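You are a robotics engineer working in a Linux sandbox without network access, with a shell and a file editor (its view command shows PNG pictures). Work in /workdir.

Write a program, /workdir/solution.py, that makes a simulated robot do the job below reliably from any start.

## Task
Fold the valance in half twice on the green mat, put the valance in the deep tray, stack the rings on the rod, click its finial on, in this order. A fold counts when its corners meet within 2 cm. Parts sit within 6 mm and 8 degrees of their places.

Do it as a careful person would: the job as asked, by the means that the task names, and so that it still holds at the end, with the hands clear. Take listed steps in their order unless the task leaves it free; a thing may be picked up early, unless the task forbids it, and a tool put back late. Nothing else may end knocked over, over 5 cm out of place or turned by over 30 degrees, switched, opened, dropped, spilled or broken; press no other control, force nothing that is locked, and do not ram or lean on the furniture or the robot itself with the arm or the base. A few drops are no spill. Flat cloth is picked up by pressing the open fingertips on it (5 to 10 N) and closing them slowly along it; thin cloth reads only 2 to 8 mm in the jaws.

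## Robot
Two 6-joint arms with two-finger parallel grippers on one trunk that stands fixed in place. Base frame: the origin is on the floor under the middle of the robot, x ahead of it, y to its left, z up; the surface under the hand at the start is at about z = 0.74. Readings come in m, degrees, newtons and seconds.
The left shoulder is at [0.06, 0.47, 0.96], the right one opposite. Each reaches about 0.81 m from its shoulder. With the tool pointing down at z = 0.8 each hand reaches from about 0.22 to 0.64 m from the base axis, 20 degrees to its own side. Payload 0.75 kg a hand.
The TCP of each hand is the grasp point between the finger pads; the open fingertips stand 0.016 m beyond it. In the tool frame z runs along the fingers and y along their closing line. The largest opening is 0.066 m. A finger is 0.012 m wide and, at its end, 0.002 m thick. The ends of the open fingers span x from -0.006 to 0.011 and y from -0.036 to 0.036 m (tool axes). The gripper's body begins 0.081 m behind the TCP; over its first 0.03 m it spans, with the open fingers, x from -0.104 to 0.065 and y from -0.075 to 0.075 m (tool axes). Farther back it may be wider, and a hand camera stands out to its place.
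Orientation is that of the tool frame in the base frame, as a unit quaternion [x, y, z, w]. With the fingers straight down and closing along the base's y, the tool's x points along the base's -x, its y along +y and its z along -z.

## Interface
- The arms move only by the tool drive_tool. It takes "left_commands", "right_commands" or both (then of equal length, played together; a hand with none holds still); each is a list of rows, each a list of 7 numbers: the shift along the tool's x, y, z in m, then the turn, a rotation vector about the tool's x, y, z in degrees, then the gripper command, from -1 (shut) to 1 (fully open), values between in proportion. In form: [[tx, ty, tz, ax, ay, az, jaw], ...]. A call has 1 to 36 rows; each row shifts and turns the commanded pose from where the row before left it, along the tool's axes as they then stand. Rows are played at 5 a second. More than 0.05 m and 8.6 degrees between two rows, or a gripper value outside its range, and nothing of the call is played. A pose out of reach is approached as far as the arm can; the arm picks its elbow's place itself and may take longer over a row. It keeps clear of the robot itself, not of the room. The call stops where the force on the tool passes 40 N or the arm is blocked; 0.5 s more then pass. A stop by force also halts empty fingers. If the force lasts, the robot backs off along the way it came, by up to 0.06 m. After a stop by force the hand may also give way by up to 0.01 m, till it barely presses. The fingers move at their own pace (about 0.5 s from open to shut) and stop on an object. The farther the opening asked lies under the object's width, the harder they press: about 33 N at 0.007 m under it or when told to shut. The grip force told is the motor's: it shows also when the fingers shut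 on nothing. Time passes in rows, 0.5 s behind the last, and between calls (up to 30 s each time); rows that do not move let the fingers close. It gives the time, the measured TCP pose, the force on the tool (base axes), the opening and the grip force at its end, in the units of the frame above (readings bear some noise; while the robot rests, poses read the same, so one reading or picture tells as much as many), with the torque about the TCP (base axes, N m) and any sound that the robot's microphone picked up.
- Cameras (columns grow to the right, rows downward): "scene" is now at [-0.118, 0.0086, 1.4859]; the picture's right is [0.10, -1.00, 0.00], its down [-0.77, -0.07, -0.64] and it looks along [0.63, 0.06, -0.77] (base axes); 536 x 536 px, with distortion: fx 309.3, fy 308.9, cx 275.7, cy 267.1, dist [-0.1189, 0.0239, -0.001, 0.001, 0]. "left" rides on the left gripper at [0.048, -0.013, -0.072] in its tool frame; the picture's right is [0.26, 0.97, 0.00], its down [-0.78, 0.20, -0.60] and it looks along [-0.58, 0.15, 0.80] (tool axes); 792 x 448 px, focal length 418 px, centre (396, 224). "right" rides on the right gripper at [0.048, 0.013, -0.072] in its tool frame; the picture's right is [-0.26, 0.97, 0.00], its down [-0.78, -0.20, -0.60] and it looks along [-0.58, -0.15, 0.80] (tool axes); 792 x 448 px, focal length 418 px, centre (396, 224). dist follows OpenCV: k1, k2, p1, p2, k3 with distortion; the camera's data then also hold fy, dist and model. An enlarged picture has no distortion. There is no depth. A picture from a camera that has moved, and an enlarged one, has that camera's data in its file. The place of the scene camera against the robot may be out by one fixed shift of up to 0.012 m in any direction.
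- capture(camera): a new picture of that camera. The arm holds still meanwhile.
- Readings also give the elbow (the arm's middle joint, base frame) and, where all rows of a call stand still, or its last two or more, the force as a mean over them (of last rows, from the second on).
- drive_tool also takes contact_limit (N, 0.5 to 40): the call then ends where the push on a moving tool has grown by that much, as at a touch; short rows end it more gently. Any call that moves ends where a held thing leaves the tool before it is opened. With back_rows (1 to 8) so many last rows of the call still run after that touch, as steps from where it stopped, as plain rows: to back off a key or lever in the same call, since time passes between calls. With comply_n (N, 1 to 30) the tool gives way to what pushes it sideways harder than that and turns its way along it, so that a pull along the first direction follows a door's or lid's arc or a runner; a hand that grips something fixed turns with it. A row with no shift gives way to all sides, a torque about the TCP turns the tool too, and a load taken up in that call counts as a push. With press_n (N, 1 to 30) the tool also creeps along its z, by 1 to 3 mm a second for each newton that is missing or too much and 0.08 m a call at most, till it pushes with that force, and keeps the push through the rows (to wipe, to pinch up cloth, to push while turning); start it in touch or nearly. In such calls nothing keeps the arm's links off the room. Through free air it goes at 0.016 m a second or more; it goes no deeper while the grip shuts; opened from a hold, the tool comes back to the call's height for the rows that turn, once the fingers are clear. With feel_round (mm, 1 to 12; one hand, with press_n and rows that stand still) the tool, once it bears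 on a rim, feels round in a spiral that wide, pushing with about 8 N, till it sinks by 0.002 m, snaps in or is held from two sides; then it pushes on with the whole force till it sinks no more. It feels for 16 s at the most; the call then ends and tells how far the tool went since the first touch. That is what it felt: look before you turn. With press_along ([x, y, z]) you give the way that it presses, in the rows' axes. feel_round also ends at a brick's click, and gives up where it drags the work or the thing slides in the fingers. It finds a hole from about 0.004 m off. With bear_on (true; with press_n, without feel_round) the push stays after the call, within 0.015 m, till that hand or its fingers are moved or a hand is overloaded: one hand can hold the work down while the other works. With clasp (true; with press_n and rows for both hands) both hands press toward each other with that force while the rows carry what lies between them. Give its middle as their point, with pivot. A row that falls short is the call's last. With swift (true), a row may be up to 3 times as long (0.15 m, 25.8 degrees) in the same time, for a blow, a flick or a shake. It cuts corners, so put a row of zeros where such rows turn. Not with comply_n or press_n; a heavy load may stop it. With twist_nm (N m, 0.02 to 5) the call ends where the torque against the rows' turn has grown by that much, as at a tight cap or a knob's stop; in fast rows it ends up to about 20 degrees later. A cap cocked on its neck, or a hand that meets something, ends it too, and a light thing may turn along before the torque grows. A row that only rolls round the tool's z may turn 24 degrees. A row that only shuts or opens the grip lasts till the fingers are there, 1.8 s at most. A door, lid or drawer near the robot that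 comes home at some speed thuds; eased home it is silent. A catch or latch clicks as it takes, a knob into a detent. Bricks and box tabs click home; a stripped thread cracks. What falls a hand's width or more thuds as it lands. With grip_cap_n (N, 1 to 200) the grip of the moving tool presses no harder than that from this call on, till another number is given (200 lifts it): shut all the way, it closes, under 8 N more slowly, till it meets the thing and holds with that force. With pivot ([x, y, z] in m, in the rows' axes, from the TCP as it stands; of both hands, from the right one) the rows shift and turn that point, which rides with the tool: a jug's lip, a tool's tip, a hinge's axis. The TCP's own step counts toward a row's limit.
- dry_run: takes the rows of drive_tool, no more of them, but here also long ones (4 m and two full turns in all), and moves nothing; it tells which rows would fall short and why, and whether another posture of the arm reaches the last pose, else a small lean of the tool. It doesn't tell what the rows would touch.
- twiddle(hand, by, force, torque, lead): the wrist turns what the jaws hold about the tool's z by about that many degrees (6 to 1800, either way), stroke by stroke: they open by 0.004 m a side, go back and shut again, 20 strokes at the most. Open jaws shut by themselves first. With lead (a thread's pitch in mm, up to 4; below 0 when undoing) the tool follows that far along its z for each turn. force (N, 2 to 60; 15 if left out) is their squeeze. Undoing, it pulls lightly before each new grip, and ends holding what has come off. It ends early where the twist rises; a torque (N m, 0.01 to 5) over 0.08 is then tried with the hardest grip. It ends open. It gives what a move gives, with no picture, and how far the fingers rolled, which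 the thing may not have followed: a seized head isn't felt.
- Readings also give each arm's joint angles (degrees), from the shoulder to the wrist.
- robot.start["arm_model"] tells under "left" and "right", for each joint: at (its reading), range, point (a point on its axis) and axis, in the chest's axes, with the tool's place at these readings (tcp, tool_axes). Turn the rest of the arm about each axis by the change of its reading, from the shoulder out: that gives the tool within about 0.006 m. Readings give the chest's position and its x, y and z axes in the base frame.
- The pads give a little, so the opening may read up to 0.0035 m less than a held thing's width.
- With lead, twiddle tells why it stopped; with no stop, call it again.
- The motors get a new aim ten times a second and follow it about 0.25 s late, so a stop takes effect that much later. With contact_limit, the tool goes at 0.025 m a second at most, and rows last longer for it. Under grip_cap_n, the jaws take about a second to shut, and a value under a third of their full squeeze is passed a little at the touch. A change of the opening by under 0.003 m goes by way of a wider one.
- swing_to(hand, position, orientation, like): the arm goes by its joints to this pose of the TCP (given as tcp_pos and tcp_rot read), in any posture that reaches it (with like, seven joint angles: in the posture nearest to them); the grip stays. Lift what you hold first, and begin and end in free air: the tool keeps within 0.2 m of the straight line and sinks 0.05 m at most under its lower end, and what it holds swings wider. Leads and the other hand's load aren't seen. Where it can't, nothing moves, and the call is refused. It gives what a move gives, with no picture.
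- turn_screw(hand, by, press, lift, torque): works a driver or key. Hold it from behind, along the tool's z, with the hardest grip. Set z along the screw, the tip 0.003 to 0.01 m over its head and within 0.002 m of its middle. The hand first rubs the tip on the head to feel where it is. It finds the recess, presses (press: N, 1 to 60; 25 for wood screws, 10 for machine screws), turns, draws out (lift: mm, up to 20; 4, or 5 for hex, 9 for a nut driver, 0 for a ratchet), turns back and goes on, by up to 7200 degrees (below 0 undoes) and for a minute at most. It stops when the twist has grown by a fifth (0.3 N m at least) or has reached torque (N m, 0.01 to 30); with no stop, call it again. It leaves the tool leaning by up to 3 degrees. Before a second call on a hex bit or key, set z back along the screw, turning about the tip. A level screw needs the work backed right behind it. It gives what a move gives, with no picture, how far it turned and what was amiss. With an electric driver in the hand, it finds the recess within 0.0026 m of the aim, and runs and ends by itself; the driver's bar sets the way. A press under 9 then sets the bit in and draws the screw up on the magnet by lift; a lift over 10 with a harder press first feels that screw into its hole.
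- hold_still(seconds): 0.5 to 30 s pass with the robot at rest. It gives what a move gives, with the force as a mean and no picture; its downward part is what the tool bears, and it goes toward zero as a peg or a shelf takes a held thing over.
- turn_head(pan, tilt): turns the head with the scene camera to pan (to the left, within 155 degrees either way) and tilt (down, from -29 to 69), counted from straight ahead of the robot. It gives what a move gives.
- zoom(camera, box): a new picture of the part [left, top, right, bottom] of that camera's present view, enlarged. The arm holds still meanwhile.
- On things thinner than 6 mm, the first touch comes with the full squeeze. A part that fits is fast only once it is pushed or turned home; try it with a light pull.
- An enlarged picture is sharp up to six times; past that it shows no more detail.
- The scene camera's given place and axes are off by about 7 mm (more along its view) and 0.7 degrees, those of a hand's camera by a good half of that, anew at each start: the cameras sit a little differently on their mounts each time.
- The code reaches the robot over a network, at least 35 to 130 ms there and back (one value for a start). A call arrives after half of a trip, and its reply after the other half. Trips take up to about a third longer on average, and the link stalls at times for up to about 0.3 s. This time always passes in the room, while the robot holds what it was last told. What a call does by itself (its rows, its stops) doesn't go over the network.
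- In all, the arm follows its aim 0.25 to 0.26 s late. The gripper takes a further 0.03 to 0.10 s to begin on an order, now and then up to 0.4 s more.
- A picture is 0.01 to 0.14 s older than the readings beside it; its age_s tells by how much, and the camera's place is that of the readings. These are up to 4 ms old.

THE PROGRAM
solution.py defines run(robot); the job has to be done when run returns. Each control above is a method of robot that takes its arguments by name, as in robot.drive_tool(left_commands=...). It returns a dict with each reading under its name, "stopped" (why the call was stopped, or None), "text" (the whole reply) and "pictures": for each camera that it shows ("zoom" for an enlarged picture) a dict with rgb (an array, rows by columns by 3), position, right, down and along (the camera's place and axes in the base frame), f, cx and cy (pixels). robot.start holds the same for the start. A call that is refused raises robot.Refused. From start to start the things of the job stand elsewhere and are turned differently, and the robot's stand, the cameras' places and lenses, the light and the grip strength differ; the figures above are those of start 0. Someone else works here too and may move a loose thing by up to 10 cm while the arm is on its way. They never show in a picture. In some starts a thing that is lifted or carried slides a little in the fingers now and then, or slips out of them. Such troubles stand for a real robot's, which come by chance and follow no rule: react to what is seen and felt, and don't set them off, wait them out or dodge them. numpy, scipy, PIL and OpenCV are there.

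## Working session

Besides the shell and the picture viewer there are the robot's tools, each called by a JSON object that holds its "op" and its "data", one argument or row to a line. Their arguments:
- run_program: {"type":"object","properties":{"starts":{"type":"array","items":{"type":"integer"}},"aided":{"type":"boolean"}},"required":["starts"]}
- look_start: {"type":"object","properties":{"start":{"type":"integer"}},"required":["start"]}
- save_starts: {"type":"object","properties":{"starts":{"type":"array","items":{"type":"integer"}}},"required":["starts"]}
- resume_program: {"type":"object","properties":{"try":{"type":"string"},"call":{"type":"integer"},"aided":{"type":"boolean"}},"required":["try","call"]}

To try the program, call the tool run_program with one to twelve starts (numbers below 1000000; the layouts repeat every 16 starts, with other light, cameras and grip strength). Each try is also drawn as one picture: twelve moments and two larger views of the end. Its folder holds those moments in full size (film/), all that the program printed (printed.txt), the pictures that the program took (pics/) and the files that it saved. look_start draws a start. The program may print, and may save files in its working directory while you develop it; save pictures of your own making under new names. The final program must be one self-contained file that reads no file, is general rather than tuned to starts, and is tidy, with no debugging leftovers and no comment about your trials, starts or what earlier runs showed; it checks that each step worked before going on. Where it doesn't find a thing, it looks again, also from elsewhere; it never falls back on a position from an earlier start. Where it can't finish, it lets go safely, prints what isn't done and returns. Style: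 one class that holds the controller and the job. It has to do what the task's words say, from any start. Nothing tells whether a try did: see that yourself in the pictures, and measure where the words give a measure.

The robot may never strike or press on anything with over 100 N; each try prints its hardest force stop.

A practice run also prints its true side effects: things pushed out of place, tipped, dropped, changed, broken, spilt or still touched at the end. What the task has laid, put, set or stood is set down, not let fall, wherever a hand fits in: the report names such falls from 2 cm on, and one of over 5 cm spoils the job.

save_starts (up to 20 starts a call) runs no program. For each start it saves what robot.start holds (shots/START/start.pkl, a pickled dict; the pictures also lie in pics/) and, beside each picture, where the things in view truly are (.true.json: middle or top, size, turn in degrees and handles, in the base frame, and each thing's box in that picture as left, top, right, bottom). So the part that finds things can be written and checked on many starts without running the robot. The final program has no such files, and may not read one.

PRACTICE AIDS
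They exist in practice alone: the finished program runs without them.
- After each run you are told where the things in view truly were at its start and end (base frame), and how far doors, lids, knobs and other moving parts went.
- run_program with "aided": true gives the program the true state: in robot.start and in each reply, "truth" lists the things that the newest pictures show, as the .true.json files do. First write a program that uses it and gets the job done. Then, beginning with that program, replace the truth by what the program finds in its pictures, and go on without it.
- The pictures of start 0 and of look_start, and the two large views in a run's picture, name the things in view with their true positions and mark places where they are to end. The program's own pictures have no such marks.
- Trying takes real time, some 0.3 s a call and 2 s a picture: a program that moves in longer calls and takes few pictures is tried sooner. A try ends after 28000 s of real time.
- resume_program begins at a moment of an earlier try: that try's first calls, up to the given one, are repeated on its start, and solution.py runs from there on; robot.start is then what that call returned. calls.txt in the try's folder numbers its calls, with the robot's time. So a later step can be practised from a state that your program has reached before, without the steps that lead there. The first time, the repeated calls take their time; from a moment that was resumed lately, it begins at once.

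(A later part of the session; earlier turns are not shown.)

```bash
cd /workdir && cat src/60_cloth.py
```

```text
    # ------------------------------------------------------------------ handling cloth

    def across(self, hand, point, closing, height):
        """A pose at the point whose fingers close along this direction, leaning outward as needed."""
        ahead = self.left_of(closing)
        ahead = ahead * np.sign(ahead @ (point - self.shoulder[hand][:2]))
        pose = self.downward(self.at(point, height), self.yaw_of(ahead))
        return self.reachable(hand, pose, -pose[:3, 1])

    def has_cloth(self, hand):
        return self.state[hand + "_finger_gap"] > 0.0008

    def come_down(self, poses, gap):
        """Bring the open hands down on these poses from above."""
        self.travel({hand: self.reachable(hand, self.shifted(pose, 0.1 * UP)) for hand, pose in poses.items()}, gap)
        self.move({hand: self.reachable(hand, self.shifted(pose, 0.03 * UP)) for hand, pose in poses.items()}, grip_cap_n=200)
        self.move(poses, speed=0.05)

    def rise(self, hands, height=0.1):
        """Take the hands straight up, to this height at least."""
        lifts = {hand: max(MAT_Z + height - self.goal[hand][2, 3], 0) * UP for hand in hands}
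        self.move({hand: self.reachable(hand, self.shifted(self.goal[hand], lift)) for hand, lift in lifts.items()}, speed=0.12)
        for hand in hands:
            self.anchor(hand)

    def pinch(self, poses, gap=0.04, aside=(0, 0), tries=3):
        """Pleat up the cloth between the fingers at both hands' poses.

        A hand that gets none tries again, farther in, lower and aside.  So does the right one, which always
        takes a single layer, if that doesn't lie in it as one flat pleat.
        """
        middle = np.mean([pose[:3, 3] for pose in poses.values()], axis=0)
        for tries_left in reversed(range(tries)):
            self.come_down(poses, gap)
            if not self.grip(poses, 0.003, 6):
                self.grip(poses, 0.003, 2)
            self.grip(poses, 0.0, 3, grip_cap_n=8)
            self.st('pinched',poses)
            poor = tries_left and not PLEAT[0] < self.state["right_finger_gap"] < PLEAT[1]
            poses = {hand: self.shifted(pose, 0.002 * self.unit(middle - pose[:3, 3]) + (*aside, -0.001))
                     for hand, pose in poses.items() if not self.has_cloth(hand) or (poor and hand == "right")}
            if not poses:
                return
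            self.grip(poses, gap, 2)
            self.rise(poses, 0.05)
        raise Slipped

    def scoop(self, holds, reach=0.032):
        """Slide one finger under a folded edge while the other comes over it; holds are (edge, way inward, yaw)."""
        def pose(hand, gap):
            edge, inward, yaw = holds[hand]
            tilt = np.radians(16 if hand == "left" else 23)
            axes = self.turn(tilt * np.cross(np.r_[inward, 0], UP)) @ self.downward(UP, yaw)[:3, :3]
            closing = axes[:, 1] * np.sign(axes[:2, 1] @ inward)
            lower = self.at(edge + (reach - 0.002 - 0.09 * gap - gap * np.cos(tilt)) * inward, 0.002 * np.sin(tilt))
            lean = closing * np.sign(np.cross(lower - self.shoulder[hand], UP) @ closing)
            return self.reachable(hand, self.pose(lower + gap / 2 * closing, axes), lean)

        gaps = np.linspace(reach + 0.002, 0.006, 8)
        self.come_down({hand: pose(hand, gaps[0]) for hand in holds}, gaps[0])
        if not self.play({hand: [(pose(hand, gap), gap) for gap in gaps[1:]] for hand in holds}):
            self.play({hand: [(pose(hand, gaps[-1]), gaps[-1])] * 2 for hand in holds})
        self.grip(holds, 0.0, 3, grip_cap_n=12)
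        self.st('scooped')
        if not all(map(self.has_cloth, holds)):
            raise Slipped

    def take_hold(self, stretch=0.0):
        """Note how the two hands hold the cloth, to carry it as on a bar.  Gives the bar's middle and direction."""
        left, right = (self.goal[hand][:2, 3] for hand in HANDS)
        heading = self.yaw_of(left - right) - 90
        self.span = np.linalg.norm(left - right) + stretch
        self.hold = {hand: self.turn(-np.radians(heading) * UP) @ self.goal[hand][:3, :3] for hand in HANDS}
        return (left + right) / 2, heading

    def bar(self, heading, stations):
        """The hands' paths that take the bar, square to the heading, through (x, y, height) stations."""
        paths = {}
        for hand, side in zip(HANDS, (1, -1)):
            axes = self.turn(np.radians(heading) * UP) @ self.hold[hand]
            offset = side * self.span / 2 * self.left_of(self.heading(heading))
            paths[hand] = [self.reachable(hand, self.pose(self.at(offset + (x, y), height), axes)) for x, y, height in stations]
        return paths

    def carry(self, heading, stations, speed=0.12, rest=0):
        """Take the bar through these stations, as long as both hands have the cloth."""
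        paths = self.bar(heading, stations)
        if all(map(self.has_cloth, HANDS)):
            self.move(paths, speed, rest=rest)
        if not all(self.has_cloth(hand) and self.apart(self.goal[hand], paths[hand][-1])[0] < 0.015 for hand in HANDS):
            raise Slipped
        for hand in HANDS:
            self.anchor(hand)

    def lay(self, heading, start, path, gap, sweep, speed=0.1):
        """Hang the cloth, lay it down along a path of (distance from start, height), and sweep the open fingers out of it."""
        stations = [(*(start + distance * self.heading(heading)), height) for distance, height in path + sweep]
        self.carry(heading, stations[:1], rest=4)
        self.carry(heading, stations[1:len(path)], speed)
        self.grip(HANDS, gap, 2)
        self.move(self.bar(heading, stations[len(path):]), speed=0.1)
        self.park(*HANDS)

    # ------------------------------------------------------------------ the valance

    def see_tray(self):
        """The deep tray's middle and the direction of its long side."""
        for centre, size in (((0.43, -0.28), 0.6), ((0.5, -0.2), 1.1)):
            tray = self.find_tray(self.scene_view(self.at(centre, 0), size), "deep tray", np.array(centre))
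            if tray is not None:
                return tray
        raise Failed("the deep tray is not to be seen")

    def choose_lane(self):
        """Where to fold: where both hands reach, left of the deep tray and beyond the mat's near edge."""
        centre, yaw = self.see_tray()
        left = centre[1] + np.abs(self.heading(yaw)[::-1]) @ DEEP_TRAY[:2] / 2
        self.lane = max(0.035, left + VALANCE[1] / 2 + 0.015)
        rgb, places = self.top_view(self.scene_view(self.at((0.3, 0), 0), 0.5), (0.3, 0), 0.4, pixel=0.002)
        self.near = max(0.25, places[self.is_mat(rgb).mean(axis=1) > 0.3, 0, 0].min(initial=0.3) + 0.018)
        self.note('lane',self.lane,self.near)

    def open_out(self, outline):
        """Hang the valance by the ends of a short edge and lay it down flat."""
        flap = None if self.hangs else self.flap_holds(outline)
        holds = flap or self.edge_holds(outline, 0.01 if self.count_folds(outline) == 0 else 0.028)
        if np.linalg.norm(holds["left"][0] - holds["right"][0]) < 0.18:
            raise Failed("the valance lies in a heap")
        self.pinch({"left": self.across("left", *holds["left"], 0.002 if flap else -PRESS),
                    "right": self.across("right", *holds["right"], -PRESS)}, 0.036)
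        self.rise(HANDS, 0.08)
        self.hold = {hand: self.downward(UP, yaw)[:3, :3] for hand, yaw in zip(HANDS, (-90, 90))}
        for heading, x, height, slack in ((-30 if flap else 0, 0.4, 0.25, 0.085), (0, 0.3, 0.48, 0.072)):
            self.span = VALANCE[1] - slack
            self.carry(heading, [(x, self.lane, height)], 0.2)
        self.hangs += 1
        self.span = VALANCE[1] - 0.062
        path = [(-0.06, 0.5), (-0.04, 0.46), (0.055, 0.385), (0.275, 0.17), (0.385, 0.06), (0.42, 0.03)]
        self.lay(0, np.array([0.275, self.lane]), path, 0.024, [(0.425, 0.07), (0.33, 0.15)], 0.15)

    def fold_first(self, outline):
        """Lift the valance by the middles of its long edges, so that it hangs double, and lay it down so."""
        self.learn_corner(outline)
        corners = self.corners(outline)
        edges = {hand: self.along(outline, corners[index], way, VALANCE[0] / 2)
                 for hand, index, way in (("left", 3, -1), ("right", 0, 1))}
        self.pinch({hand: self.across(hand, point + 0.016 * inward, self.left_of(inward), -PRESS)
                    for hand, (point, inward) in edges.items()})
        middle, _ = self.take_hold(0.004)
        for back, height in ((0.015, 0.1), (0.065, 0.27)):
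            self.carry(0, [(middle[0] - back, self.lane, height)], 0.15)
        path = [(-0.025, 0.255), (-0.015, 0.236), (0.05, 0.208), (0.122, 0.159), (0.2, 0.076), (0.235, 0.017), (0.245, 0.008)]
        self.lay(0, np.array([self.near, self.lane]), path, 0.024, [(0.28, 0.02), (0.28, 0.1)], 0.12)

    def stroke(self, hand, point, closing, height, shift):
        """Touch the cloth with the fingertips and draw it along."""
        pose = self.across(hand, point, closing, height)
        self.come_down({hand: pose}, 0.012)
        self.move({hand: self.shifted(pose, np.r_[shift, 0])}, speed=0.02, rest=1)
        self.rise([hand])
        self.park(hand)

    def dress(self, hand, outline, floor, folds):
        """Draw the top layer's corner toward the others by light strokes.  Gives the outline and how far the corners lie apart."""
        touch, stalls, before = TOUCH[folds], 0, None
        for strokes in range(8):
            outline = self.see_cloth((outline.min(axis=0) + outline.max(axis=0)) / 2, FOLDED[folds].max() + 0.16, floor + 0.003)
            origin, ways, top, nearest, leftmost = self.see_corners(outline, FOLDED[folds], floor + TOUCH[folds] + 0.002)
            loose = np.hypot(np.linalg.norm([nearest - top, leftmost - top], axis=1), (0.003 * folds, 0.0035 * folds)).max()
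            apart = max(loose, np.linalg.norm(nearest - leftmost))
            if before is not None and before[0] - loose < 0.001:
                stalls += 1
                touch += 0.001 if np.linalg.norm(origin + top @ ways - before[1]) > 0.004 else -0.0015
            if folds == 1:
                excess = np.maximum(top - (0.011, 0.007), 0)
                way, length = (0.6 * excess[1], 0) - excess, 1.3 * np.linalg.norm(excess) + 0.003
                done = np.linalg.norm(excess) < 0.0028 or (stalls > 1 and apart < 0.017)
            else:
                way = (nearest + leftmost) / 2 + (0.002, 0) - top
                length = min(loose - 0.009, np.linalg.norm(way))
                done = loose < 0.015 + 0.0004 * strokes or length < 0.004
            self.note('top', folds, top * 1000, nearest * 1000, leftmost * 1000, np.array([loose, np.linalg.norm(nearest - leftmost), touch]) * 1000, False, stalls)
            if done or strokes == 7:
                return outline, apart
            before = loose, origin + top @ ways
            self.stroke(hand, origin + (top + (0.027, 0.021)) @ ways, ways[1], floor + touch,
                        np.clip(length, 0.006, 0.014) * self.unit(way) @ ways)

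    def fold_second(self, outline):
        """Lift the double valance by the middles of its crease and of its lower layer's free edge, and lay it to the left."""
        near, inward, far = self.middles(outline)
        bare, ahead = self.bare_strip(near, inward), self.unit(far - near)
        self.note('bare', bare)
        near = near + 0.004 * self.left_of(inward) + (bare - 0.0135) / 2 * inward
        far = far - 0.002 * self.left_of(ahead) - 0.024 * ahead                        # clear of the crease's bulge
        self.pinch({"right": self.downward(self.at(near, -0.003), self.yaw_of(-inward)),
                    "left": self.across("left", far, self.left_of(ahead), -PRESS)},
                   aside=-0.003 * self.left_of(inward), tries=2)
        middle, heading = self.take_hold(0.002)
        self.carry(heading, [(*middle, 0.08)])
        self.carry(-90, [(*middle, 0.2)])
        self.hold["right"] = self.turn((0, np.radians(28), 0)) @ self.hold["right"]   # trailing fingers keep the halves level
        path = [(-0.025, 0.188), (-0.005, 0.17), (0.048, 0.15), (0.102, 0.115), (0.16, 0.055), (0.184, 0.012)]
        self.lay(-90, np.array([middle[0], self.lane + 0.17]), path, 0.028, [(0.214, 0.025), (0.214, 0.1)])

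    def fold_valance(self):
        """Take the valance on from whatever state it is seen in, till it lies folded twice.

        A poor first fold is hung out again; twice over, since the cloth's bias wants the same face up.
        """
        for _ in range(14):
            outline = self.see_cloth((0.5, self.lane), 0.7)
            folds = self.count_folds(outline)
            self.checkpoint(f'folds{folds}')
            if folds:
                outline, apart = self.dress("left", outline, 0, folds)
                self.checkpoint(f'dressed{folds}')
                if folds == 2:
                    return
                if apart > MEET or self.bare_strip(*self.middles(outline)[:2]) < 0.008:
                    folds = None
            elif self.hangs and self.hangs % 2 == 0:
                folds = None
            try:
                {None: self.open_out, 0: self.fold_first, 1: self.fold_second}[folds](outline)
            except Slipped:
                self.note('SLIP')
                self.let_go()
        raise Failed("the valance would not lie folded")

    def slide_tray(self, place, yaw):
        """Slide the deep tray there by its left wall.  Gives its middle and direction before and after."""
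        def wall(middle, direction, height):
            point = middle + (DEEP_TRAY[1] - TRAY_RIM) / 2 * self.left_of(self.heading(direction))
            return self.downward(self.at(point, height), direction, 10)

        tray, first = self.see_tray(), None
        for _ in range(4):
            self.travel({"right": self.reachable("right", wall(*tray, 0.1))}, 0.02)
            held = self.move({"right": [wall(*tray, height) for height in (0.05, 0.019)]}, speed=0.08)
            if held:
                self.grip(["right"], 0.0, 3, grip_cap_n=200)
                held = abs(self.state["right_finger_gap"] - TRAY_RIM) < 0.0025
            self.st('wall',['right'])
            if held:
                self.move({"right": wall(place, yaw, 0.019)}, speed=0.1, rest=2)
            self.grip(["right"], 0.018, 2)
            self.rise(["right"])
            self.park("right")
            taken, tray = tray, self.see_tray()
            if held and first is None:
                first = taken[0] + tray[0] - place, taken[1]
            self.note('tray',taken[0]*1000,taken[1],tray[0]*1000,tray[1])
            if first is not None and np.linalg.norm(tray[0] - place) < 0.012 and abs(tray[1] - yaw) < 4:
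                return first, tray
        raise Failed("the deep tray could not be slid")

    def drag_in(self, outline, tray):
        """Take the folded valance by its crease and drag it low over the tray's wall, which keeps the layers together."""
        (x, y), yaw = tray
        corners = self.corners(outline)
        inward = self.left_of(self.unit(corners[1] - corners[0]))
        length = np.linalg.norm(corners[1] - corners[0])
        self.scoop({hand: (self.along(outline, corners[0], 1, distance)[0], inward, self.yaw_of(way * self.left_of(inward)))
                    for hand, distance, way in (("left", 0.032, 1), ("right", length - 0.026, -1))})
        middle, heading = self.take_hold()
        self.hold = {hand: self.downward(UP, own)[:3, :3] for hand, own in zip(HANDS, (90, -90))}
        self.carry(heading, [(*middle, 0.045)], 0.08)
        path = (0.12, 0.055), (0.06, 0.055), (0.0, 0.05), (-0.045, 0.035), (-0.068, 0.019)
        self.carry(87 + yaw, [(x + 0.008, y + side, height) for side, height in path], 0.08)
        self.grip(HANDS, 0.024, 2)
        self.move(self.bar(87 + yaw, [(x + 0.008, y - 0.076, height) for height in (0.04, 0.1)]), speed=0.1)
        self.park(*HANDS)

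    def lies_in(self, outline, tray):
        offsets = (outline - tray[0]) @ self.turn(np.radians(tray[1]) * UP)[:2, :2]
        return (np.abs(offsets) < DEEP_TRAY[:2] / 2).all()

    def put_in_tray(self):
        """Draw the tray up to the folded valance, put that in, and slide the tray back."""
        outline = self.see_cloth((0.4, self.lane + 0.08), 0.5)
        corners = self.corners(outline)
        self.tray_home, tray = self.slide_tray((corners[0] + corners[1]) / 2 + (0.01, -0.039 - DEEP_TRAY[1] / 2), 0)
        for _ in range(3):
            try:
                self.drag_in(outline, tray)
            except Slipped:
                self.note('SLIP')
                self.let_go()
            self.checkpoint('dragged')
            outline = self.see_cloth(tray[0], 0.4, TRAY_FLOOR + 0.003)
            if self.lies_in(outline, tray) or self.count_folds(outline) != 2:
                break
        if not self.lies_in(outline, tray) or self.count_folds(outline) != 2:
            raise Failed("the valance does not lie folded in the tray")
        apart = self.dress("right", outline, TRAY_FLOOR, 2)[1]
        self.return_tray()
        if apart > MEET:
            print(f"Perhaps not done: the corners of the valance seem to lie {100 * apart:.1f} cm apart.")

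    def return_tray(self):
        home, self.tray_home = self.tray_home, None
        if home is not None:
            self.slide_tray(*home)
```

```bash
cd /workdir && cat src/00_head.py src/30_arm.py src/40_move.py src/80_job.py; cat e72.py e73.py
```

```text
"""Open out and fold a valance, lay it in the deep tray, stack the rings on the rod, click the finial on.

All places are kept in the frame of the cutting mat, whose printed grid serves to correct the
cameras and, through the hand cameras, the arms.  Poses are 4 x 4 matrices; a hand's pose is that
of the point between its fingertips.
"""
import contextlib

import cv2
import numpy as np
from scipy import ndimage
from scipy.optimize import least_squares
from scipy.spatial.transform import Rotation

HANDS = ("left", "right")
UP = np.array([0.0, 0.0, 1.0])
MAT_Z = 0.74
MAT_RGB = np.array([85.0, 122.0, 88.0], np.float32)   # pictures are balanced to give the mat this colour
GRID = 0.05
MAX_GAP = 0.066
TIP = np.array([0.003, 0.0, 0.016])   # middle of the fingertips in the tool frame
PRESS = 0.002                         # how far below the surface the fingertips are sent, for 5 to 10 N
REACH = 0.578                         # shoulder to wrist, with the elbow still a little bent
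WRIST_BEND = np.radians(119)
SIGHTS = ((0.34, 0.18, 0.19, 10, 0), (0.56, 0.17, 0.15, -25, 25), (0.56, 0.3, 0.16, -70, 0),   # x, y, height, yaw and lean
          (0.42, 0.4, 0.15, -110, 0), (0.3, 0.3, 0.15, -45, -12), (0.45, 0.25, 0.15, -20, 10),  # from which to see the grid
          (0.6, 0.35, 0.15, -30, 20), (0.36, 0.2, 0.15, -60, 0))

VALANCE = np.array([0.477, 0.347])
FOLDED = {1: np.array([0.24, 0.349]), 2: np.array([0.235, 0.167])}   # the top layer's size, by number of folds
TOUCH = {1: 0.0025, 2: 0.006}         # height of fingertips that draw along the top layer only
PLEAT = 0.0021, 0.0045                # what the jaws read on a single layer that is pleated well
MEET = 0.02                           # corners this close have met
RUMPLED = 0.96                        # part of its length that a rumpled edge spans
DEEP_TRAY = np.array([0.30, 0.24, 0.03])
RING_TRAY = np.array([0.21, 0.15, 0.009])
TRAY_FLOOR, TRAY_RIM = 0.005, 0.005
RING_RADIUS, RING_HEIGHT = 0.021, 0.0105
BASE_RADIUS, BASE_HEIGHT = 0.040, 0.0155
SHAFT_RADIUS, SHAFT_TOP, PEG_TOP = 0.0113, 0.078, 0.089
FINIAL = ((0.015, 0), (0.0167, 0.003), (0.017, 0.018), (0.0132, 0.027), (0.006, 0.031))   # radius and height
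PARTS = {"ring": (RING_RADIUS, RING_HEIGHT / 2, 0.0008),   # radius, its height, and that of the fingertips
         "finial": (0.0165, 0.014, 0.0055)}
LIKE_ENOUGH = {"ring": 0.55, "finial": 0.5, "rod": 0.55, "deep tray": 0.8, "ring tray": 0.8}


class Failed(Exception):
    """A step could not be finished."""


class Slipped(Exception):
    """The cloth is not, or no longer, in both hands."""


class Job:
    def __init__(self, robot):
        self.robot = robot
        self.state = robot.start
        self.phase = None                                  # where the grid's lines lie
        self.scene_error = np.eye(4)
        self.gains = {}
        self.hangs = 0                                     # how often the valance has been hung out, which turns it over
        self.stacked = 0
        self.misses = []                                   # places where a part has been tried for
        self.carried = None                                # the part in the left hand, and where it was taken
        self.tray_home = None                              # where the deep tray belongs, while it is drawn up
        self.shoulder, self.links = {}, {}
        for hand in HANDS:
            model = robot.start["arm_model"][hand]
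            points = np.array([model["point"][i] for i in (1, 3, 5)] + [model["tcp"]])
            self.shoulder[hand] = points[0] + robot.start["chest position"]
            self.links[hand] = np.linalg.norm(np.diff(points, axis=0), axis=1)
        self.errors = {hand: np.zeros(19) for hand in HANDS}
        self.sightings = {hand: [] for hand in HANDS}
        self.tip_pixels = {}
        self.command = {hand: self.reading(hand) for hand in HANDS}
        self.goal = {hand: self.where(hand) for hand in HANDS}
        self.adrift = set(HANDS)                           # hands whose command isn't known exactly
        self.gap = {hand: MAX_GAP for hand in HANDS}

    # ------------------------------------------------------------------ arm model

    def reading(self, hand):
        return self.pose(self.state[hand + "_tcp_pos"], Rotation.from_quat(self.state[hand + "_tcp_rot"]).as_matrix())

    def joints(self, hand, tool):
        """Axis of each joint, and a point on it, with the tool at this pose and the elbow up."""
        upper, fore, palm = self.links[hand]
        shoulder, wrist = self.shoulder[hand], tool[:3, 3] - palm * tool[:3, 2]
        span = min(np.linalg.norm(wrist - shoulder), upper + fore - 1e-4)
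        out = self.unit(wrist - shoulder)
        hinge = self.unit(np.cross(UP, out))
        foot = (span ** 2 + upper ** 2 - fore ** 2) / (2 * span)
        elbow = shoulder + foot * out + np.sqrt(max(upper ** 2 - foot ** 2, 0)) * np.cross(out, hinge)
        forearm = self.unit(wrist - elbow)
        return [(UP, shoulder), (hinge, shoulder), (hinge, elbow), (forearm, wrist),
                (self.unit(np.cross(forearm, tool[:3, 2])), wrist), (tool[:3, 2], wrist)]

    def arm_error(self, joints, errors):
        """The motion that takes the tool from where it is read to where it is."""
        shoulder, elbow = joints[0][1], joints[2][1]
        tilt = self.turn([*errors[9:11], 0])
        motion = self.pose(shoulder - tilt @ shoulder + errors[6:9], tilt)
        stretch = {2: errors[11] * self.unit(elbow - shoulder), 3: errors[12] * joints[3][0]}
        for index, (axis, point) in enumerate(joints):
            turn = self.turn(axis * errors[index])
            motion = motion @ self.pose(point - turn @ point + stretch.get(index, 0), turn)
        return motion

    def true_pose(self, hand, read):
        return self.arm_error(self.joints(hand, read), self.errors[hand]) @ read @ self.pose(TIP)

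    def command_for(self, hand, pose):
        tool = read = pose @ self.pose(-TIP)
        for _ in range(4):
            read = np.linalg.inv(self.arm_error(self.joints(hand, read), self.errors[hand])) @ tool
        return read

    def where(self, hand):
        return self.true_pose(hand, self.reading(hand))

    def mounted(self, mount, errors):
        """The hand camera's true pose in the tool frame, from the one that is told."""
        return self.pose(mount[:3, 3] + errors[13:16], self.turn(errors[16:19]) @ mount[:3, :3])

    def fit_arm(self, hand):
        """Joint offsets, link lengths and camera mount that explain all that the hand camera has seen."""
        usual = np.repeat([0.03, 0.06, 0.008, 0.005, 0.001, 0.005, 0.007], [3, 3, 3, 2, 2, 3, 3])

        def misses(errors):
            parts = [errors / usual]
            for read, joints, mount, seen in self.sightings[hand]:
                camera = self.arm_error(joints, errors) @ read @ self.mounted(mount, errors)
                parts += [(camera[:3, 3] - seen[:3, 3]) / 0.0004,
                          cv2.Rodrigues(camera[:3, :3] @ seen[:3, :3].T)[0].ravel() / 0.0015]
            if hand in self.tip_pixels:
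                view, pixels = self.tip_pixels[hand]
                camera = dict(view, pose=self.mounted(view["mount"], errors))
                parts.append((self.project(camera, self.tip_corners(hand)) - pixels).ravel() / 2)
            return np.concatenate(parts)

        wanted = self.command_for(hand, self.goal[hand])
        self.errors[hand] = least_squares(misses, self.errors[hand], x_scale=usual, loss="soft_l1", f_scale=2,
                                          max_nfev=15).x
        self.goal[hand] = self.true_pose(hand, wanted)

    @staticmethod
    def tip_corners(hand):
        """The four inner corners of the open fingertips in the tool frame."""
        side = (MAX_GAP / 2 + 0.0006) * (1 if hand == "left" else -1)
        return TIP + [(0.0048, -side, 0), (-0.0048, -side, 0), (0.0048, side, 0), (-0.0048, side, 0)]

    def find_tips(self, hand, views):
        """Find the open fingertips: what stays dark in views of different backgrounds."""
        rgb = np.array([cv2.GaussianBlur(view["rgb"], (0, 0), 0.7) for view in views], np.float32)
        green = np.sort(rgb[..., 1] - 0.5 * rgb[..., 0], axis=0)[-2]
        dark = green < 0.55 * np.median(green[:60])
        flip = 1 if hand == "left" else -1
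        expected = self.project(dict(views[0], pose=self.mounted(views[0]["mount"], self.errors[hand])),
                                self.tip_corners(hand))
        rows, columns = np.nonzero(ndimage.binary_opening(dark))
        points, pixels = np.c_[columns, rows], []
        for near, way in zip(expected, ((1, -1), (1, 0.25), (-0.3, -1), (-1, -0.15))):
            close = points[np.abs(points - near).max(axis=1) < 55]
            if not len(close):
                return
            score = close @ (way[0] * flip, way[1])
            pixels.append(close[score > score.max() - 0.7].mean(axis=0))
        if np.abs(pixels - expected).max() < 45:
            self.tip_pixels[hand] = ({key: views[0][key] for key in ("f", "cx", "cy", "mount")}, np.array(pixels))

    # ------------------------------------------------------------------ moving

    def joint_change(self, joints, start, end):
        """The small turns of the joints that take the tool from start to end."""
        columns = [np.r_[np.cross(axis, start[:3, 3] - point), axis] for axis, point in joints]
        motion = np.r_[end[:3, 3] - start[:3, 3], self.turn_of(end[:3, :3] @ start[:3, :3].T)]
        return np.linalg.lstsq(np.transpose(columns), motion, rcond=3e-3)[0]

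    @staticmethod
    def slack(joints):
        """How far each joint rests from its command after turning forward, and after turning back."""
        weight = joints[5][1] + 0.1 * joints[5][0]
        arm, forearm = (np.linalg.norm((weight - joints[index][1])[:2]) for index in (1, 2))
        sag = [0, min(2.8 * arm - 0.24, 1.2), np.clip(7.7 * forearm - 1.5, 0.4, 1.4), 0, 0, 0.05]
        friction = [np.interp(arm, (0.35, 0.6), (0.35, 0.15)), min(0.1 + 1.3 * arm, 0.78), 0.5, 0.2, 0.18, 0.35]
        return np.radians(np.subtract(sag, friction)), np.radians(np.add(sag, friction))

    def commands(self, hand, poses, insist):
        """Commands that lead the poses by as much as the joints will stay behind."""
        last, command, commands = self.reading(hand), self.command[hand], []
        lag = self.joint_change(self.joints(hand, last), command, last)
        for pose in poses:
            if pose is not None:
                wanted = self.command_for(hand, pose)
                joints = self.joints(hand, wanted)
                low, high = self.slack(joints)
                if insist:
                    low, high = np.minimum(low, lag), np.maximum(high, lag)
                lag = np.clip(lag - 8 * self.joint_change(joints, last, wanted), low, high)
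                led = self.arm_error(joints, np.r_[-lag, np.zeros(13)]) @ wanted
                length, angle = self.apart(command, led)
                last, command = wanted, self.between(command, led, 1 / max(1, length / 0.049, angle / 8.4))
            commands.append(command)
        return commands

    def row(self, start, end, gap):
        shift = start[:3, :3].T @ (end[:3, 3] - start[:3, 3])
        turn = np.degrees(self.turn_of(start[:3, :3].T @ end[:3, :3]))
        return [float(value) for value in (*shift, *turn, np.clip(2 * gap / MAX_GAP - 1, -1, 1))]

    def play(self, steps, insist=False, **options):
        """Play one call of (pose, gap) steps for each hand named; no pose holds still.  True if it ran to its end."""
        rows, ends = {}, {}
        for hand, own in steps.items():
            poses, gaps = zip(*own)
            commands = [self.command[hand]] + self.commands(hand, poses, insist)
            rows[hand + "_commands"] = [self.row(*step) for step in zip(commands, commands[1:], gaps)]
            ends[hand] = commands[-1]
        self.state = self.robot.drive_tool(**rows, **options)
        whole = not self.state["stopped"] and "out of reach" not in self.state["text"]
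        for hand, own in steps.items():
            self.gap[hand] = own[-1][1]
            if whole:
                self.command[hand] = ends[hand]
                self.goal[hand] = ([self.goal[hand]] + [pose for pose, _ in own if pose is not None])[-1]
            else:
                self.command[hand], self.goal[hand] = self.reading(hand), self.where(hand)
                self.adrift.add(hand)
        return whole

    def move(self, paths, speed=0.2, gap=None, rest=0, **options):
        """Take the hands together through their lists of poses, the jaws going to gap on the way."""
        poses = {hand: [self.goal[hand]] + (path if isinstance(path, list) else [path]) for hand, path in paths.items()}
        steps = {hand: [] for hand in paths}
        for leg in range(len(next(iter(poses.values()))) - 1):
            length, angle = np.max([self.apart(*own[leg:leg + 2]) for own in poses.values()], axis=0)
            count = int(np.ceil(max(1, angle / 7.5, 5 * length / speed) - 1e-3))
            for hand, own in poses.items():
                steps[hand] += [(self.between(own[leg], own[leg + 1], (index + 1) / count),
                                 self.gap[hand] if gap is None else gap) for index in range(count)]
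        steps = {hand: own + own[-1:] * rest for hand, own in steps.items()}
        for first in range(0, len(next(iter(steps.values()))), 36):
            if not self.play({hand: own[first:first + 36] for hand, own in steps.items()}, **options):
                return False
        return True

    def settle(self, hands, within=0.001, tries=3):
        """Take out what the joints' friction has left between the hands and their goals."""
        for _ in range(tries):
            off = [hand for hand in hands if self.apart(self.where(hand), self.goal[hand])[0] > within]
            if not off:
                break
            self.play({hand: [(self.goal[hand], self.gap[hand])] for hand in off}, insist=True)

    def grip(self, hands, gap, rows=1, **options):
        """Bring the jaws to this gap, evenly over so many rows."""
        return self.play({hand: [(None, own) for own in np.linspace(self.gap[hand], gap, rows + 1)[1:]]
                          for hand in hands}, **options)

    def anchor(self, hand):
        """After a stop the robot's command isn't known exactly; in free air, set it anew."""
        if hand not in self.adrift:
            return
        command = self.command_for(hand, self.goal[hand])
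        with contextlib.suppress(self.robot.Refused):
            self.state = self.robot.swing_to(hand=hand, position=command[:3, 3].tolist(),
                                             orientation=Rotation.from_matrix(command[:3, :3]).as_quat().tolist(),
                                             like=list(map(float, self.state[hand + "_joint angles"])))
            self.command[hand] = command
            self.adrift.remove(hand)

    def can_reach(self, hand, poses):
        commands = [self.command[hand]] + [self.command_for(hand, pose) for pose in poses]
        rows = [self.row(*step, self.gap[hand]) for step in zip(commands, commands[1:])]
        return "every row is in reach" in self.robot.dry_run(**{hand + "_commands": rows})


    def bearing(self, hand, place):
        return self.yaw_of(place[:2] - self.shoulder[hand][:2])

    def wrist_span(self, hand, pose):
        return np.linalg.norm(pose[:3, 3] - (self.links[hand][2] + TIP[2]) * pose[:3, 2] - self.shoulder[hand])

    def reachable(self, hand, pose, axis=None):
        """The pose, leaning about a level axis by as much as the arm needs to reach it; near the trunk, only sideways."""
        if axis is None:
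            outward = (pose[:3, 3] - self.shoulder[hand]) * (np.clip(10 * pose[0, 3] - 3, 0, 1), 1, 0)
            axis = self.unit(np.cross(outward, UP))
        for lean in np.radians(np.arange(0, 65, 1)):
            leaning = self.pose(pose[:3, 3], self.turn(lean * axis) @ pose[:3, :3])
            forearm = self.joints(hand, leaning @ self.pose(-TIP))[3][0]
            if self.wrist_span(hand, leaning) <= REACH and forearm @ leaning[:3, 2] > np.cos(WRIST_BEND):
                break
        return leaning

    def travel(self, poses, gap=None):
        """Go through free air to these poses, turning each wrist the way round that its range allows."""
        paths = {}
        for hand, pose in poses.items():
            ends = self.goal[hand], pose
            twists = [(self.yaw_of(-end[:, 0]) - self.bearing(hand, end[:3, 3]) + 180) % 360 - 180 for end in ends]
            middle = self.between(*ends, 0.5)
            if abs(twists[1] - twists[0]) > 60:
                middle = self.downward(middle[:3, 3], self.bearing(hand, middle[:3, 3]) + np.mean(twists))
            paths[hand] = [self.reachable(hand, middle), pose]
        self.move(paths, speed=0.25, gap=gap)
        for hand in poses:
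            self.anchor(hand)

    def rest_pose(self, hand):
        side = 1 if hand == "left" else -1
        return self.downward(self.at((0.24, 0.44 * side), 0.3), -15 * side)

    def park(self, *hands):
        self.travel({hand: self.rest_pose(hand) for hand in hands})

    # ------------------------------------------------------------------ the job

    def let_go(self):
        """Set down what the hands hold, open them and take them clear."""
        if self.carried is not None:
            self.put_back()
        lowered = {}
        for hand in HANDS:
            x, y, height = self.goal[hand][:3, 3] - MAT_Z * UP
            if self.gap[hand] == 0 and self.has_cloth(hand) and height > 0.06:
                pose = self.pose(self.at((min(x + height, 0.6), y), 0.04), self.goal[hand][:3, :3])
                lowered[hand] = self.reachable(hand, pose)
        if lowered:
            self.move(lowered, speed=0.12)
        self.grip([hand for hand in HANDS if self.gap[hand] < 0.028] or HANDS, 0.028, 2)
        self.rise(HANDS, 0.15)
        self.park(*HANDS)

    def run(self):
        steps = [("fold the valance twice", (self.calibrate, self.choose_lane, self.fold_valance)),
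                 ("put the valance in the deep tray", (self.put_in_tray,)),
                 ("stack the rings on the rod", (self.stack_rings,)),
                 ("click the finial on", (self.click_finial,))]
        try:
            while steps:
                for action in steps[0][1]:
                    action()
                    self.checkpoint(action.__name__)
                steps.pop(0)
            self.note('DONE')
        except (Failed, self.robot.Refused) as error:
            print(f"Not done: {', '.join(name for name, _ in steps)} ({error}).")
            self.note('FAILED',error)
            for tidy_up in (self.let_go, self.return_tray):
                with contextlib.suppress(Failed, self.robot.Refused):
                    tidy_up()
class T(Dev):
    def shot(self,l):
        self.snap(l,size=0,hands=['left']); self.st(l); self.tc(l)
def run(robot):
    j=T.restore(robot,'/workdir/runs/129_start465/ck_dressed2.pkl'); j.state=robot.start
    for h in HANDS:
        j.command[h]=j.reading(h); j.goal[h]=j.where(h); j.gap[h]=0.0
    j.take_hold(); j.hold={hand: j.downward(UP, own)[:3, :3] for hand, own in zip(HANDS, (90, -90))}
    x,y=0.3976,-0.1479
    j.shot('held')
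    j.grip(HANDS,0.024,2); j.shot('open')
    for h in (0.04,0.07):
        j.move(j.bar(87,[(x+0.008,y-0.076,h)]),speed=0.1); j.shot('up')
    j.grip(HANDS,0.06,2); j.shot('wide')
    j.move(j.bar(87,[(x+0.008,y-0.076,0.12)]),speed=0.1); j.shot('up')
class T(Dev):
    def shot(self,l):
        self.snap(l,size=0,hands=['left']); self.st(l); self.tc(l)
def run(robot):
    j=T.restore(robot,'/workdir/runs/129_start465/ck_dressed2.pkl'); j.state=robot.start
    for h in HANDS:
        j.command[h]=j.reading(h); j.goal[h]=j.where(h); j.gap[h]=0.024
    j.shot('start'); j.snap('scene',(0.4,-0.15),0.5)
    j.move({h:j.shifted(j.goal[h],0.03*UP) for h in HANDS}); j.shot('up')
    j.grip(HANDS,0.06,2); j.shot('wide')
    j.move({h:j.shifted(j.goal[h],0.03*UP) for h in HANDS}); j.shot('up')
```

```bash
cd /workdir && cat src/50_look.py src/55_find.py; cat build.py gaps.py
```

```text
    # ------------------------------------------------------------------ looking

    def hand_view(self, hand, learn=True):
        """A picture of a hand's camera with its true pose; the grid in it improves the arm's model."""
        picture = self.robot.capture(camera=hand)["pictures"][hand]
        read, told = self.reading(hand), self.camera_pose(picture)
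        mount, joints = np.linalg.inv(read) @ told, self.joints(hand, read)
        guess = self.arm_error(joints, self.errors[hand]) @ read @ self.mounted(mount, self.errors[hand])
        view = dict(picture, rgb=self.balanced(hand, picture["rgb"]), mount=mount, pose=guess)
        seen = self.fit_grid([view], guess, rough=len(self.sightings[hand]) < 2)
        if seen is not None:
            view["pose"] = seen
            if learn:
                self.sightings[hand].append((read, joints, mount, seen))
                self.fit_arm(hand)
        return view

    def scene_view(self, centre, size):
        """An enlarged picture of the scene camera that is about size wide at centre."""
        head = self.head
        local = (centre - head["pose"][:3, 3]) @ head["pose"][:3, :3]
        lens = np.array([[head["f"], 0, head["cx"]], [0, head.get("fy", head["f"]), head["cy"]], [0, 0, 1]])
        middle = cv2.projectPoints(local[None], np.zeros(3), np.zeros(3), lens, head.get("dist"))[0].ravel()
        limits = np.array(head["rgb"].shape[1::-1])
        half = np.clip(size / 2 * head["f"] / local[2], limits.min() / 12, limits.min() / 2)
        middle = np.clip(middle, half, limits - half)
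        box = [int(round(value)) for value in (*(middle - half), *(middle + half))]
        picture = self.robot.zoom(camera="scene", box=box)["pictures"]["zoom"]
        return dict(picture, rgb=self.balanced("scene", picture["rgb"]), pose=self.camera_pose(picture) @ self.scene_error)

    def top_view(self, view, centre, size, height=0.0, pixel=0.001):
        """The view redrawn from above, and the place on the mat of each of its pixels."""
        steps = (np.arange(round(size / pixel)) + 0.5) * pixel - size / 2
        places = np.stack(np.meshgrid(centre[0] - steps, centre[1] - steps, indexing="ij"), axis=-1)
        pixels = self.project(view, np.dstack([places, np.full(places.shape[:2], MAT_Z + height)])).astype(np.float32)
        return cv2.remap(view["rgb"], pixels[..., 0], pixels[..., 1], cv2.INTER_LINEAR), places

    def calibrate(self):
        """Show each hand camera the mat from several poses, then set the scene camera right."""
        self.head = dict(self.robot.start["pictures"]["scene"])
        self.head["pose"] = self.camera_pose(self.head)
        views = {hand: [] for hand in HANDS}
        for hand in HANDS:
            self.anchor(hand)
        for x, y, height, yaw, lean in SIGHTS:
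            self.move({hand: self.downward(self.at((x, y * side), height), yaw * side, lean)
                       for hand, side in zip(HANDS, (1, -1))}, gap=MAX_GAP, rest=1)
            for hand in HANDS:
                views[hand].append(self.hand_view(hand))
            if min(map(len, self.sightings.values())) >= 5:
                break
        if min(map(len, self.sightings.values())) < 2:
            raise Failed("the hand cameras do not show the mat's grid")
        for hand in HANDS:
            self.find_tips(hand, views[hand])
            self.fit_arm(hand)
        self.move({hand: self.rest_pose(hand) for hand in HANDS})
        views = []
        for centre, size in (((0.5, 0.3), 0.5), ((0.55, -0.15), 0.5), ((0.35, 0.2), 0.35), ((0.7, 0.1), 0.35), ((0.3, -0.1), 0.35)):
            views.append(self.scene_view(self.at(centre, 0), size))
            seen = self.fit_grid(views, views[0]["pose"], rough=False) if len(views) > 1 else None
            if seen is not None:
                self.scene_error = np.linalg.inv(views[0]["pose"]) @ seen
                return
        raise Failed("the scene camera does not show the mat's grid")


    # ------------------------------------------------------------------ finding the valance

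    @staticmethod
    def disc(radius):
        return cv2.getStructuringElement(cv2.MORPH_ELLIPSE, (2 * int(radius) + 1,) * 2)

    def cloth_mask(self, rgb):
        """The valance in a top view: blue checks and the pale ones next to them."""
        red, green, blue = np.exp(self.colours(rgb))
        checks = ndimage.binary_opening((blue > 1.22 * red) & (blue > 1.22 * green), iterations=2)
        mask = (green ** 2 < 0.8 * red * blue) & (blue > 0.68 * red) & ((blue > 0.7) | (blue > 1.3 * red))
        mask &= ndimage.distance_transform_edt(~checks) < 24
        labels, count = ndimage.label(ndimage.binary_opening(ndimage.binary_fill_holes(mask)))
        if not count or checks.sum() < 300:
            return None
        return labels == 1 + np.argmax(ndimage.sum(checks, labels, np.arange(count) + 1))

    def see_cloth(self, centre, size, height=0.003):
        """The valance's outline, counterclockwise; if it isn't wholly within size of centre, look wider."""
        for centre, size in ((centre, size), ((0.5, 0.0), 1.1)):
            view = self.scene_view(self.at(centre, 0), size)
            rgb, places = self.top_view(view, centre, size, height)
            mask = self.cloth_mask(rgb)
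            if mask is not None and not (mask[[0, -1]].any() or mask[:, [0, -1]].any()):
                break
        if mask is None:
            raise Failed("the valance is not in view")
        self.cloth_view = view
        contour = max(cv2.findContours(mask.astype(np.uint8), cv2.RETR_EXTERNAL, cv2.CHAIN_APPROX_NONE)[0], key=len)
        return places[contour[:, 0, 1], contour[:, 0, 0]]

    def extreme(self, outline, direction):
        """The tip of an outline in this direction."""
        score = outline @ self.unit(direction)
        return outline[score > score.max() - 0.0015].mean(axis=0) + 0.001 * self.unit(direction)

    def corners(self, outline):
        """Near right, far right, far left and near left corner of an outline that is roughly a rectangle."""
        ahead = self.heading((cv2.minAreaRect(np.float32(outline))[2] + 45) % 90 - 45)
        return np.array([self.extreme(outline, x * ahead + y * self.left_of(ahead))
                         for x, y in ((-1, -1), (1, -1), (1, 1), (-1, 1))])

    def count_folds(self, outline):
        """How often the valance is folded, by the sides and the area of its outline; None if it lies in disorder."""
        corners = self.corners(outline)
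        sides = np.linalg.norm(np.roll(corners, -1, axis=0) - corners, axis=1)
        for folds, (size, slack) in enumerate(((VALANCE, 0.075), (FOLDED[1] + 0.005, 0.025), (FOLDED[2] + 0.006, 0.04))):
            if np.abs(sides - np.tile(size, 2)).max() < slack and cv2.contourArea(np.float32(outline)) > 0.85 * size.prod():
                return folds
        return None

    def along(self, outline, corner, way, distance):
        """The point at this distance from a corner along the outline, counterclockwise or not, and the way inward there."""
        line = np.roll(outline, -np.linalg.norm(outline - corner, axis=1).argmin(), axis=0)
        line = np.roll(line[::-1], 1, axis=0) if way < 0 else line
        line = ndimage.gaussian_filter1d(line[:len(line) // 2], 8, axis=0, mode="nearest")
        line[0] = corner
        lengths = np.r_[0, np.cumsum(np.linalg.norm(np.diff(line, axis=0), axis=1))]
        before, point, after = np.transpose([np.interp(distance + np.array([-0.03, 0, 0.03]), lengths, part) for part in line.T])
        return point, way * self.left_of(self.unit(after - before))

    def middles(self, outline):
        """The middle of the near edge, the way inward there, and the middle of the far edge."""
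        corners = self.corners(outline)
        (near, inward), (far, _) = (self.along(outline, corners[start], 1, np.linalg.norm(corners[start] - corners[end]) / 2)
                                    for start, end in ((3, 0), (1, 2)))
        return near, inward, far

    def flap_holds(self, outline):
        """Where to pinch both ends of a short edge whose one corner is folded over, as (point, closing direction), or None."""
        hull = cv2.convexHull(np.float32(outline))[:, 0].astype(float)
        spans = np.linalg.norm(hull[:, None] - hull, axis=2)
        free, opposite = sorted(hull[list(np.unravel_index(spans.argmax(), spans.shape))], key=lambda end: end[1])
        beside = self.left_of(opposite - free)
        crease_end, other_crease = self.extreme(outline, -beside), self.extreme(outline, beside)
        crease_start = self.extreme(outline, self.left_of(free - crease_end))
        short, long = RUMPLED * VALANCE[::-1] - np.linalg.norm([crease_start - free, crease_end - opposite], axis=1)
        crease = np.linalg.norm(crease_end - crease_start)
        if min(short, long) < 0.08 or abs(np.hypot(short, long) - crease) > 0.04:
            return None
        way, foot = self.unit(crease_end - crease_start), (crease ** 2 + short ** 2 - long ** 2) / (2 * crease)
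        tip = crease_start + foot * way + np.sqrt(short ** 2 - foot ** 2) * self.left_of(way)
        holds = {}
        for hand, corner, ends, (inset, margin) in (("left", tip, (crease_end, crease_start), (0.032, 0.023)),
                                                    ("right", free, (other_crease, crease_start), (0.024, 0.028))):
            lengthwise, crosswise = (self.unit(end - corner) for end in ends)
            holds[hand] = (corner + inset * lengthwise + margin * crosswise, lengthwise)
        return holds

    def edge_holds(self, outline, inset):
        """Where to pinch the two corners that lie nearest to the robot, as (point, closing direction)."""
        corners, holds = self.corners(outline), {}
        for hand, index, way in (("left", 3, -1), ("right", 0, 1)):
            lengthwise, crosswise = (self.unit(self.along(outline, corners[index], own, 0.06)[0] - corners[index])
                                     for own in (way, -way))
            holds[hand] = (corners[index] + inset * lengthwise + 0.026 * crosswise, lengthwise)
        return holds

    def checks(self, corner, yaw, low, high, height):
        """The cloth's checks as last seen, from low to high millimetres inside the near left corner."""
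        ahead, steps = self.heading(yaw), np.arange(low, high) / 1000
        places = corner + steps[:, None, None] * ahead - steps[:, None] * self.left_of(ahead)
        pixels = np.float32(self.project(self.cloth_view, np.dstack([places, np.full(places.shape[:2], MAT_Z + height)])))
        red, _, blue = self.colours(cv2.remap(self.cloth_view["rgb"], pixels[..., 0], pixels[..., 1], cv2.INTER_LINEAR))
        return blue - red

    def learn_corner(self, outline):
        """Note how the checks lie at the flat valance's near left corner, which stays on top in both folds."""
        corners = self.corners(outline)
        self.corner_checks = self.checks(corners[3], self.yaw_of(corners[2] - corners[3]), 3, 45, 0.002)

    def bare_strip(self, edge, ahead):
        """How far the top layer's near edge lies behind this point of the outline, by its checks."""
        scores = cv2.matchTemplate(self.checks(edge + 0.035 * self.left_of(ahead), self.yaw_of(ahead), 1, 66, 0.004),
                                   self.corner_checks, cv2.TM_CCOEFF_NORMED)
        return (cv2.minMaxLoc(scores)[3][1] - 2) / 1000

    def see_corners(self, outline, size, height):
        """The folded valance's corners at its near left, as steps inward from the near and the left edge.

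        The top layer's is found by its checks, and by its size one repeat of them is told from the next; those that lie
        farthest out show in the outline.  Gives where the steps begin, their two ways, and the top, nearest and leftmost corner.
        """
        corners = self.corners(outline)
        yaw = self.yaw_of(corners[2] - corners[3])
        ways = np.array([self.heading(yaw), self.heading(yaw - 90)])
        origin = (outline[np.linalg.norm(outline - corners[3], axis=1) < 0.022] @ ways.T).min(axis=0) @ ways
        expected = (np.diag(ways @ corners[[2, 0]].T) - size) @ ways
        steps, matches = np.stack(np.mgrid[-3:28, -3:28], axis=-1).reshape(-1, 2) / 1000, []
        for own in yaw + np.arange(-12, 13, 3):
            scores = cv2.matchTemplate(self.checks(origin, own, 0, 72, height), self.corner_checks, cv2.TM_CCOEFF_NORMED).ravel()
            places = origin + steps @ np.array([self.heading(own), self.heading(own - 90)])
            ranks = scores - 3 * np.linalg.norm(places - expected, axis=1)
            matches.append((ranks.max(), places[ranks.argmax()]))
        top = ways @ (max(matches, key=lambda match: match[0])[1] - origin) - 0.001
        edge = (outline - origin) @ ways.T
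        nearest, leftmost = self.edge_end(edge), self.edge_end(edge[:, ::-1])[::-1]
        return origin, ways, top, nearest + (0.001, -0.002), leftmost - 0.001

    @staticmethod
    def edge_end(points):
        """Where the edge ends that runs down the second axis toward the origin."""
        points = points[(points[:, 0] < 0.025) & (points[:, 1] < 0.06)]
        edge = points[points[:, 1] > 0.028]
        slant = np.clip(np.polyfit(edge[:, 1], edge[:, 0], 1)[0], -0.2, 0.2) if len(edge) > 10 else 0
        return points[np.argmin(points @ (1, 0.2 - slant))]
"""Final build: the sources without their development lines."""
import glob,re,ast,sys
lines=[]
for f in sorted(glob.glob('/workdir/src/[0-8]*.py')):
    lines+=[l for l in open(f).read().rstrip('\n').split('\n') if not re.match(r'\s*self\.(note|st|snap|dbg|dbh|checkpoint)\(',l)]+['']
s='\n'.join(lines).rstrip('\n')+'\n\n\ndef run(robot):\n    Job(robot).run()\n'
s=re.sub(r'\n{3,}(?=    )','\n\n',s)
assert not re.search(r'\bP\[',s)
t=ast.parse(s)
defs=[n.name for n in ast.walk(t) if isinstance(n,ast.FunctionDef)]
print('unused methods',[d for d in defs if d not in('__init__','run') and len(re.findall(r'\b'+d+r'\b',s))<2])
consts=[x.id for n in t.body if isinstance(n,ast.Assign) for x in ast.walk(n.targets[0]) if isinstance(x,ast.Name)]
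print('unused constants',[c for c in consts if len(re.findall(r'\b'+c+r'\b',s))<2])
for n in ast.walk(t):
    if isinstance(n,ast.FunctionDef):
        st={x.id for x in ast.walk(n) if isinstance(x,ast.Name) and isinstance(x.ctx,ast.Store)}|{a.arg for a in n.args.args}
        ld={x.id for x in ast.walk(n) if isinstance(x,ast.Name) and isinstance(x.ctx,ast.Load)}
        if st-ld-{'_','self'}: print('unused in',n.name,st-ld-{'_','self'})
missing={a for a in re.findall(r'self\.(\w+)\(',s)}-set(defs); print('missing',missing)
print(len(s.split('\n')),'lines; longest',max(map(len,s.split('\n'))))
open('/workdir/solution.py','w').write(s)
import sys,ast,itertools,numpy as np
for l in sys.stdin:
    if not l.strip(): continue
    n,c=l.split(' ',1); c=np.array(ast.literal_eval(c))*1000
    g={a+b:np.linalg.norm(c[i]-c[j]) for (i,a),(j,b) in itertools.combinations(enumerate('ABCD'),2)}
    k=max(g,key=g.get); print(n,k,round(g[k],1),end=' | ')
```

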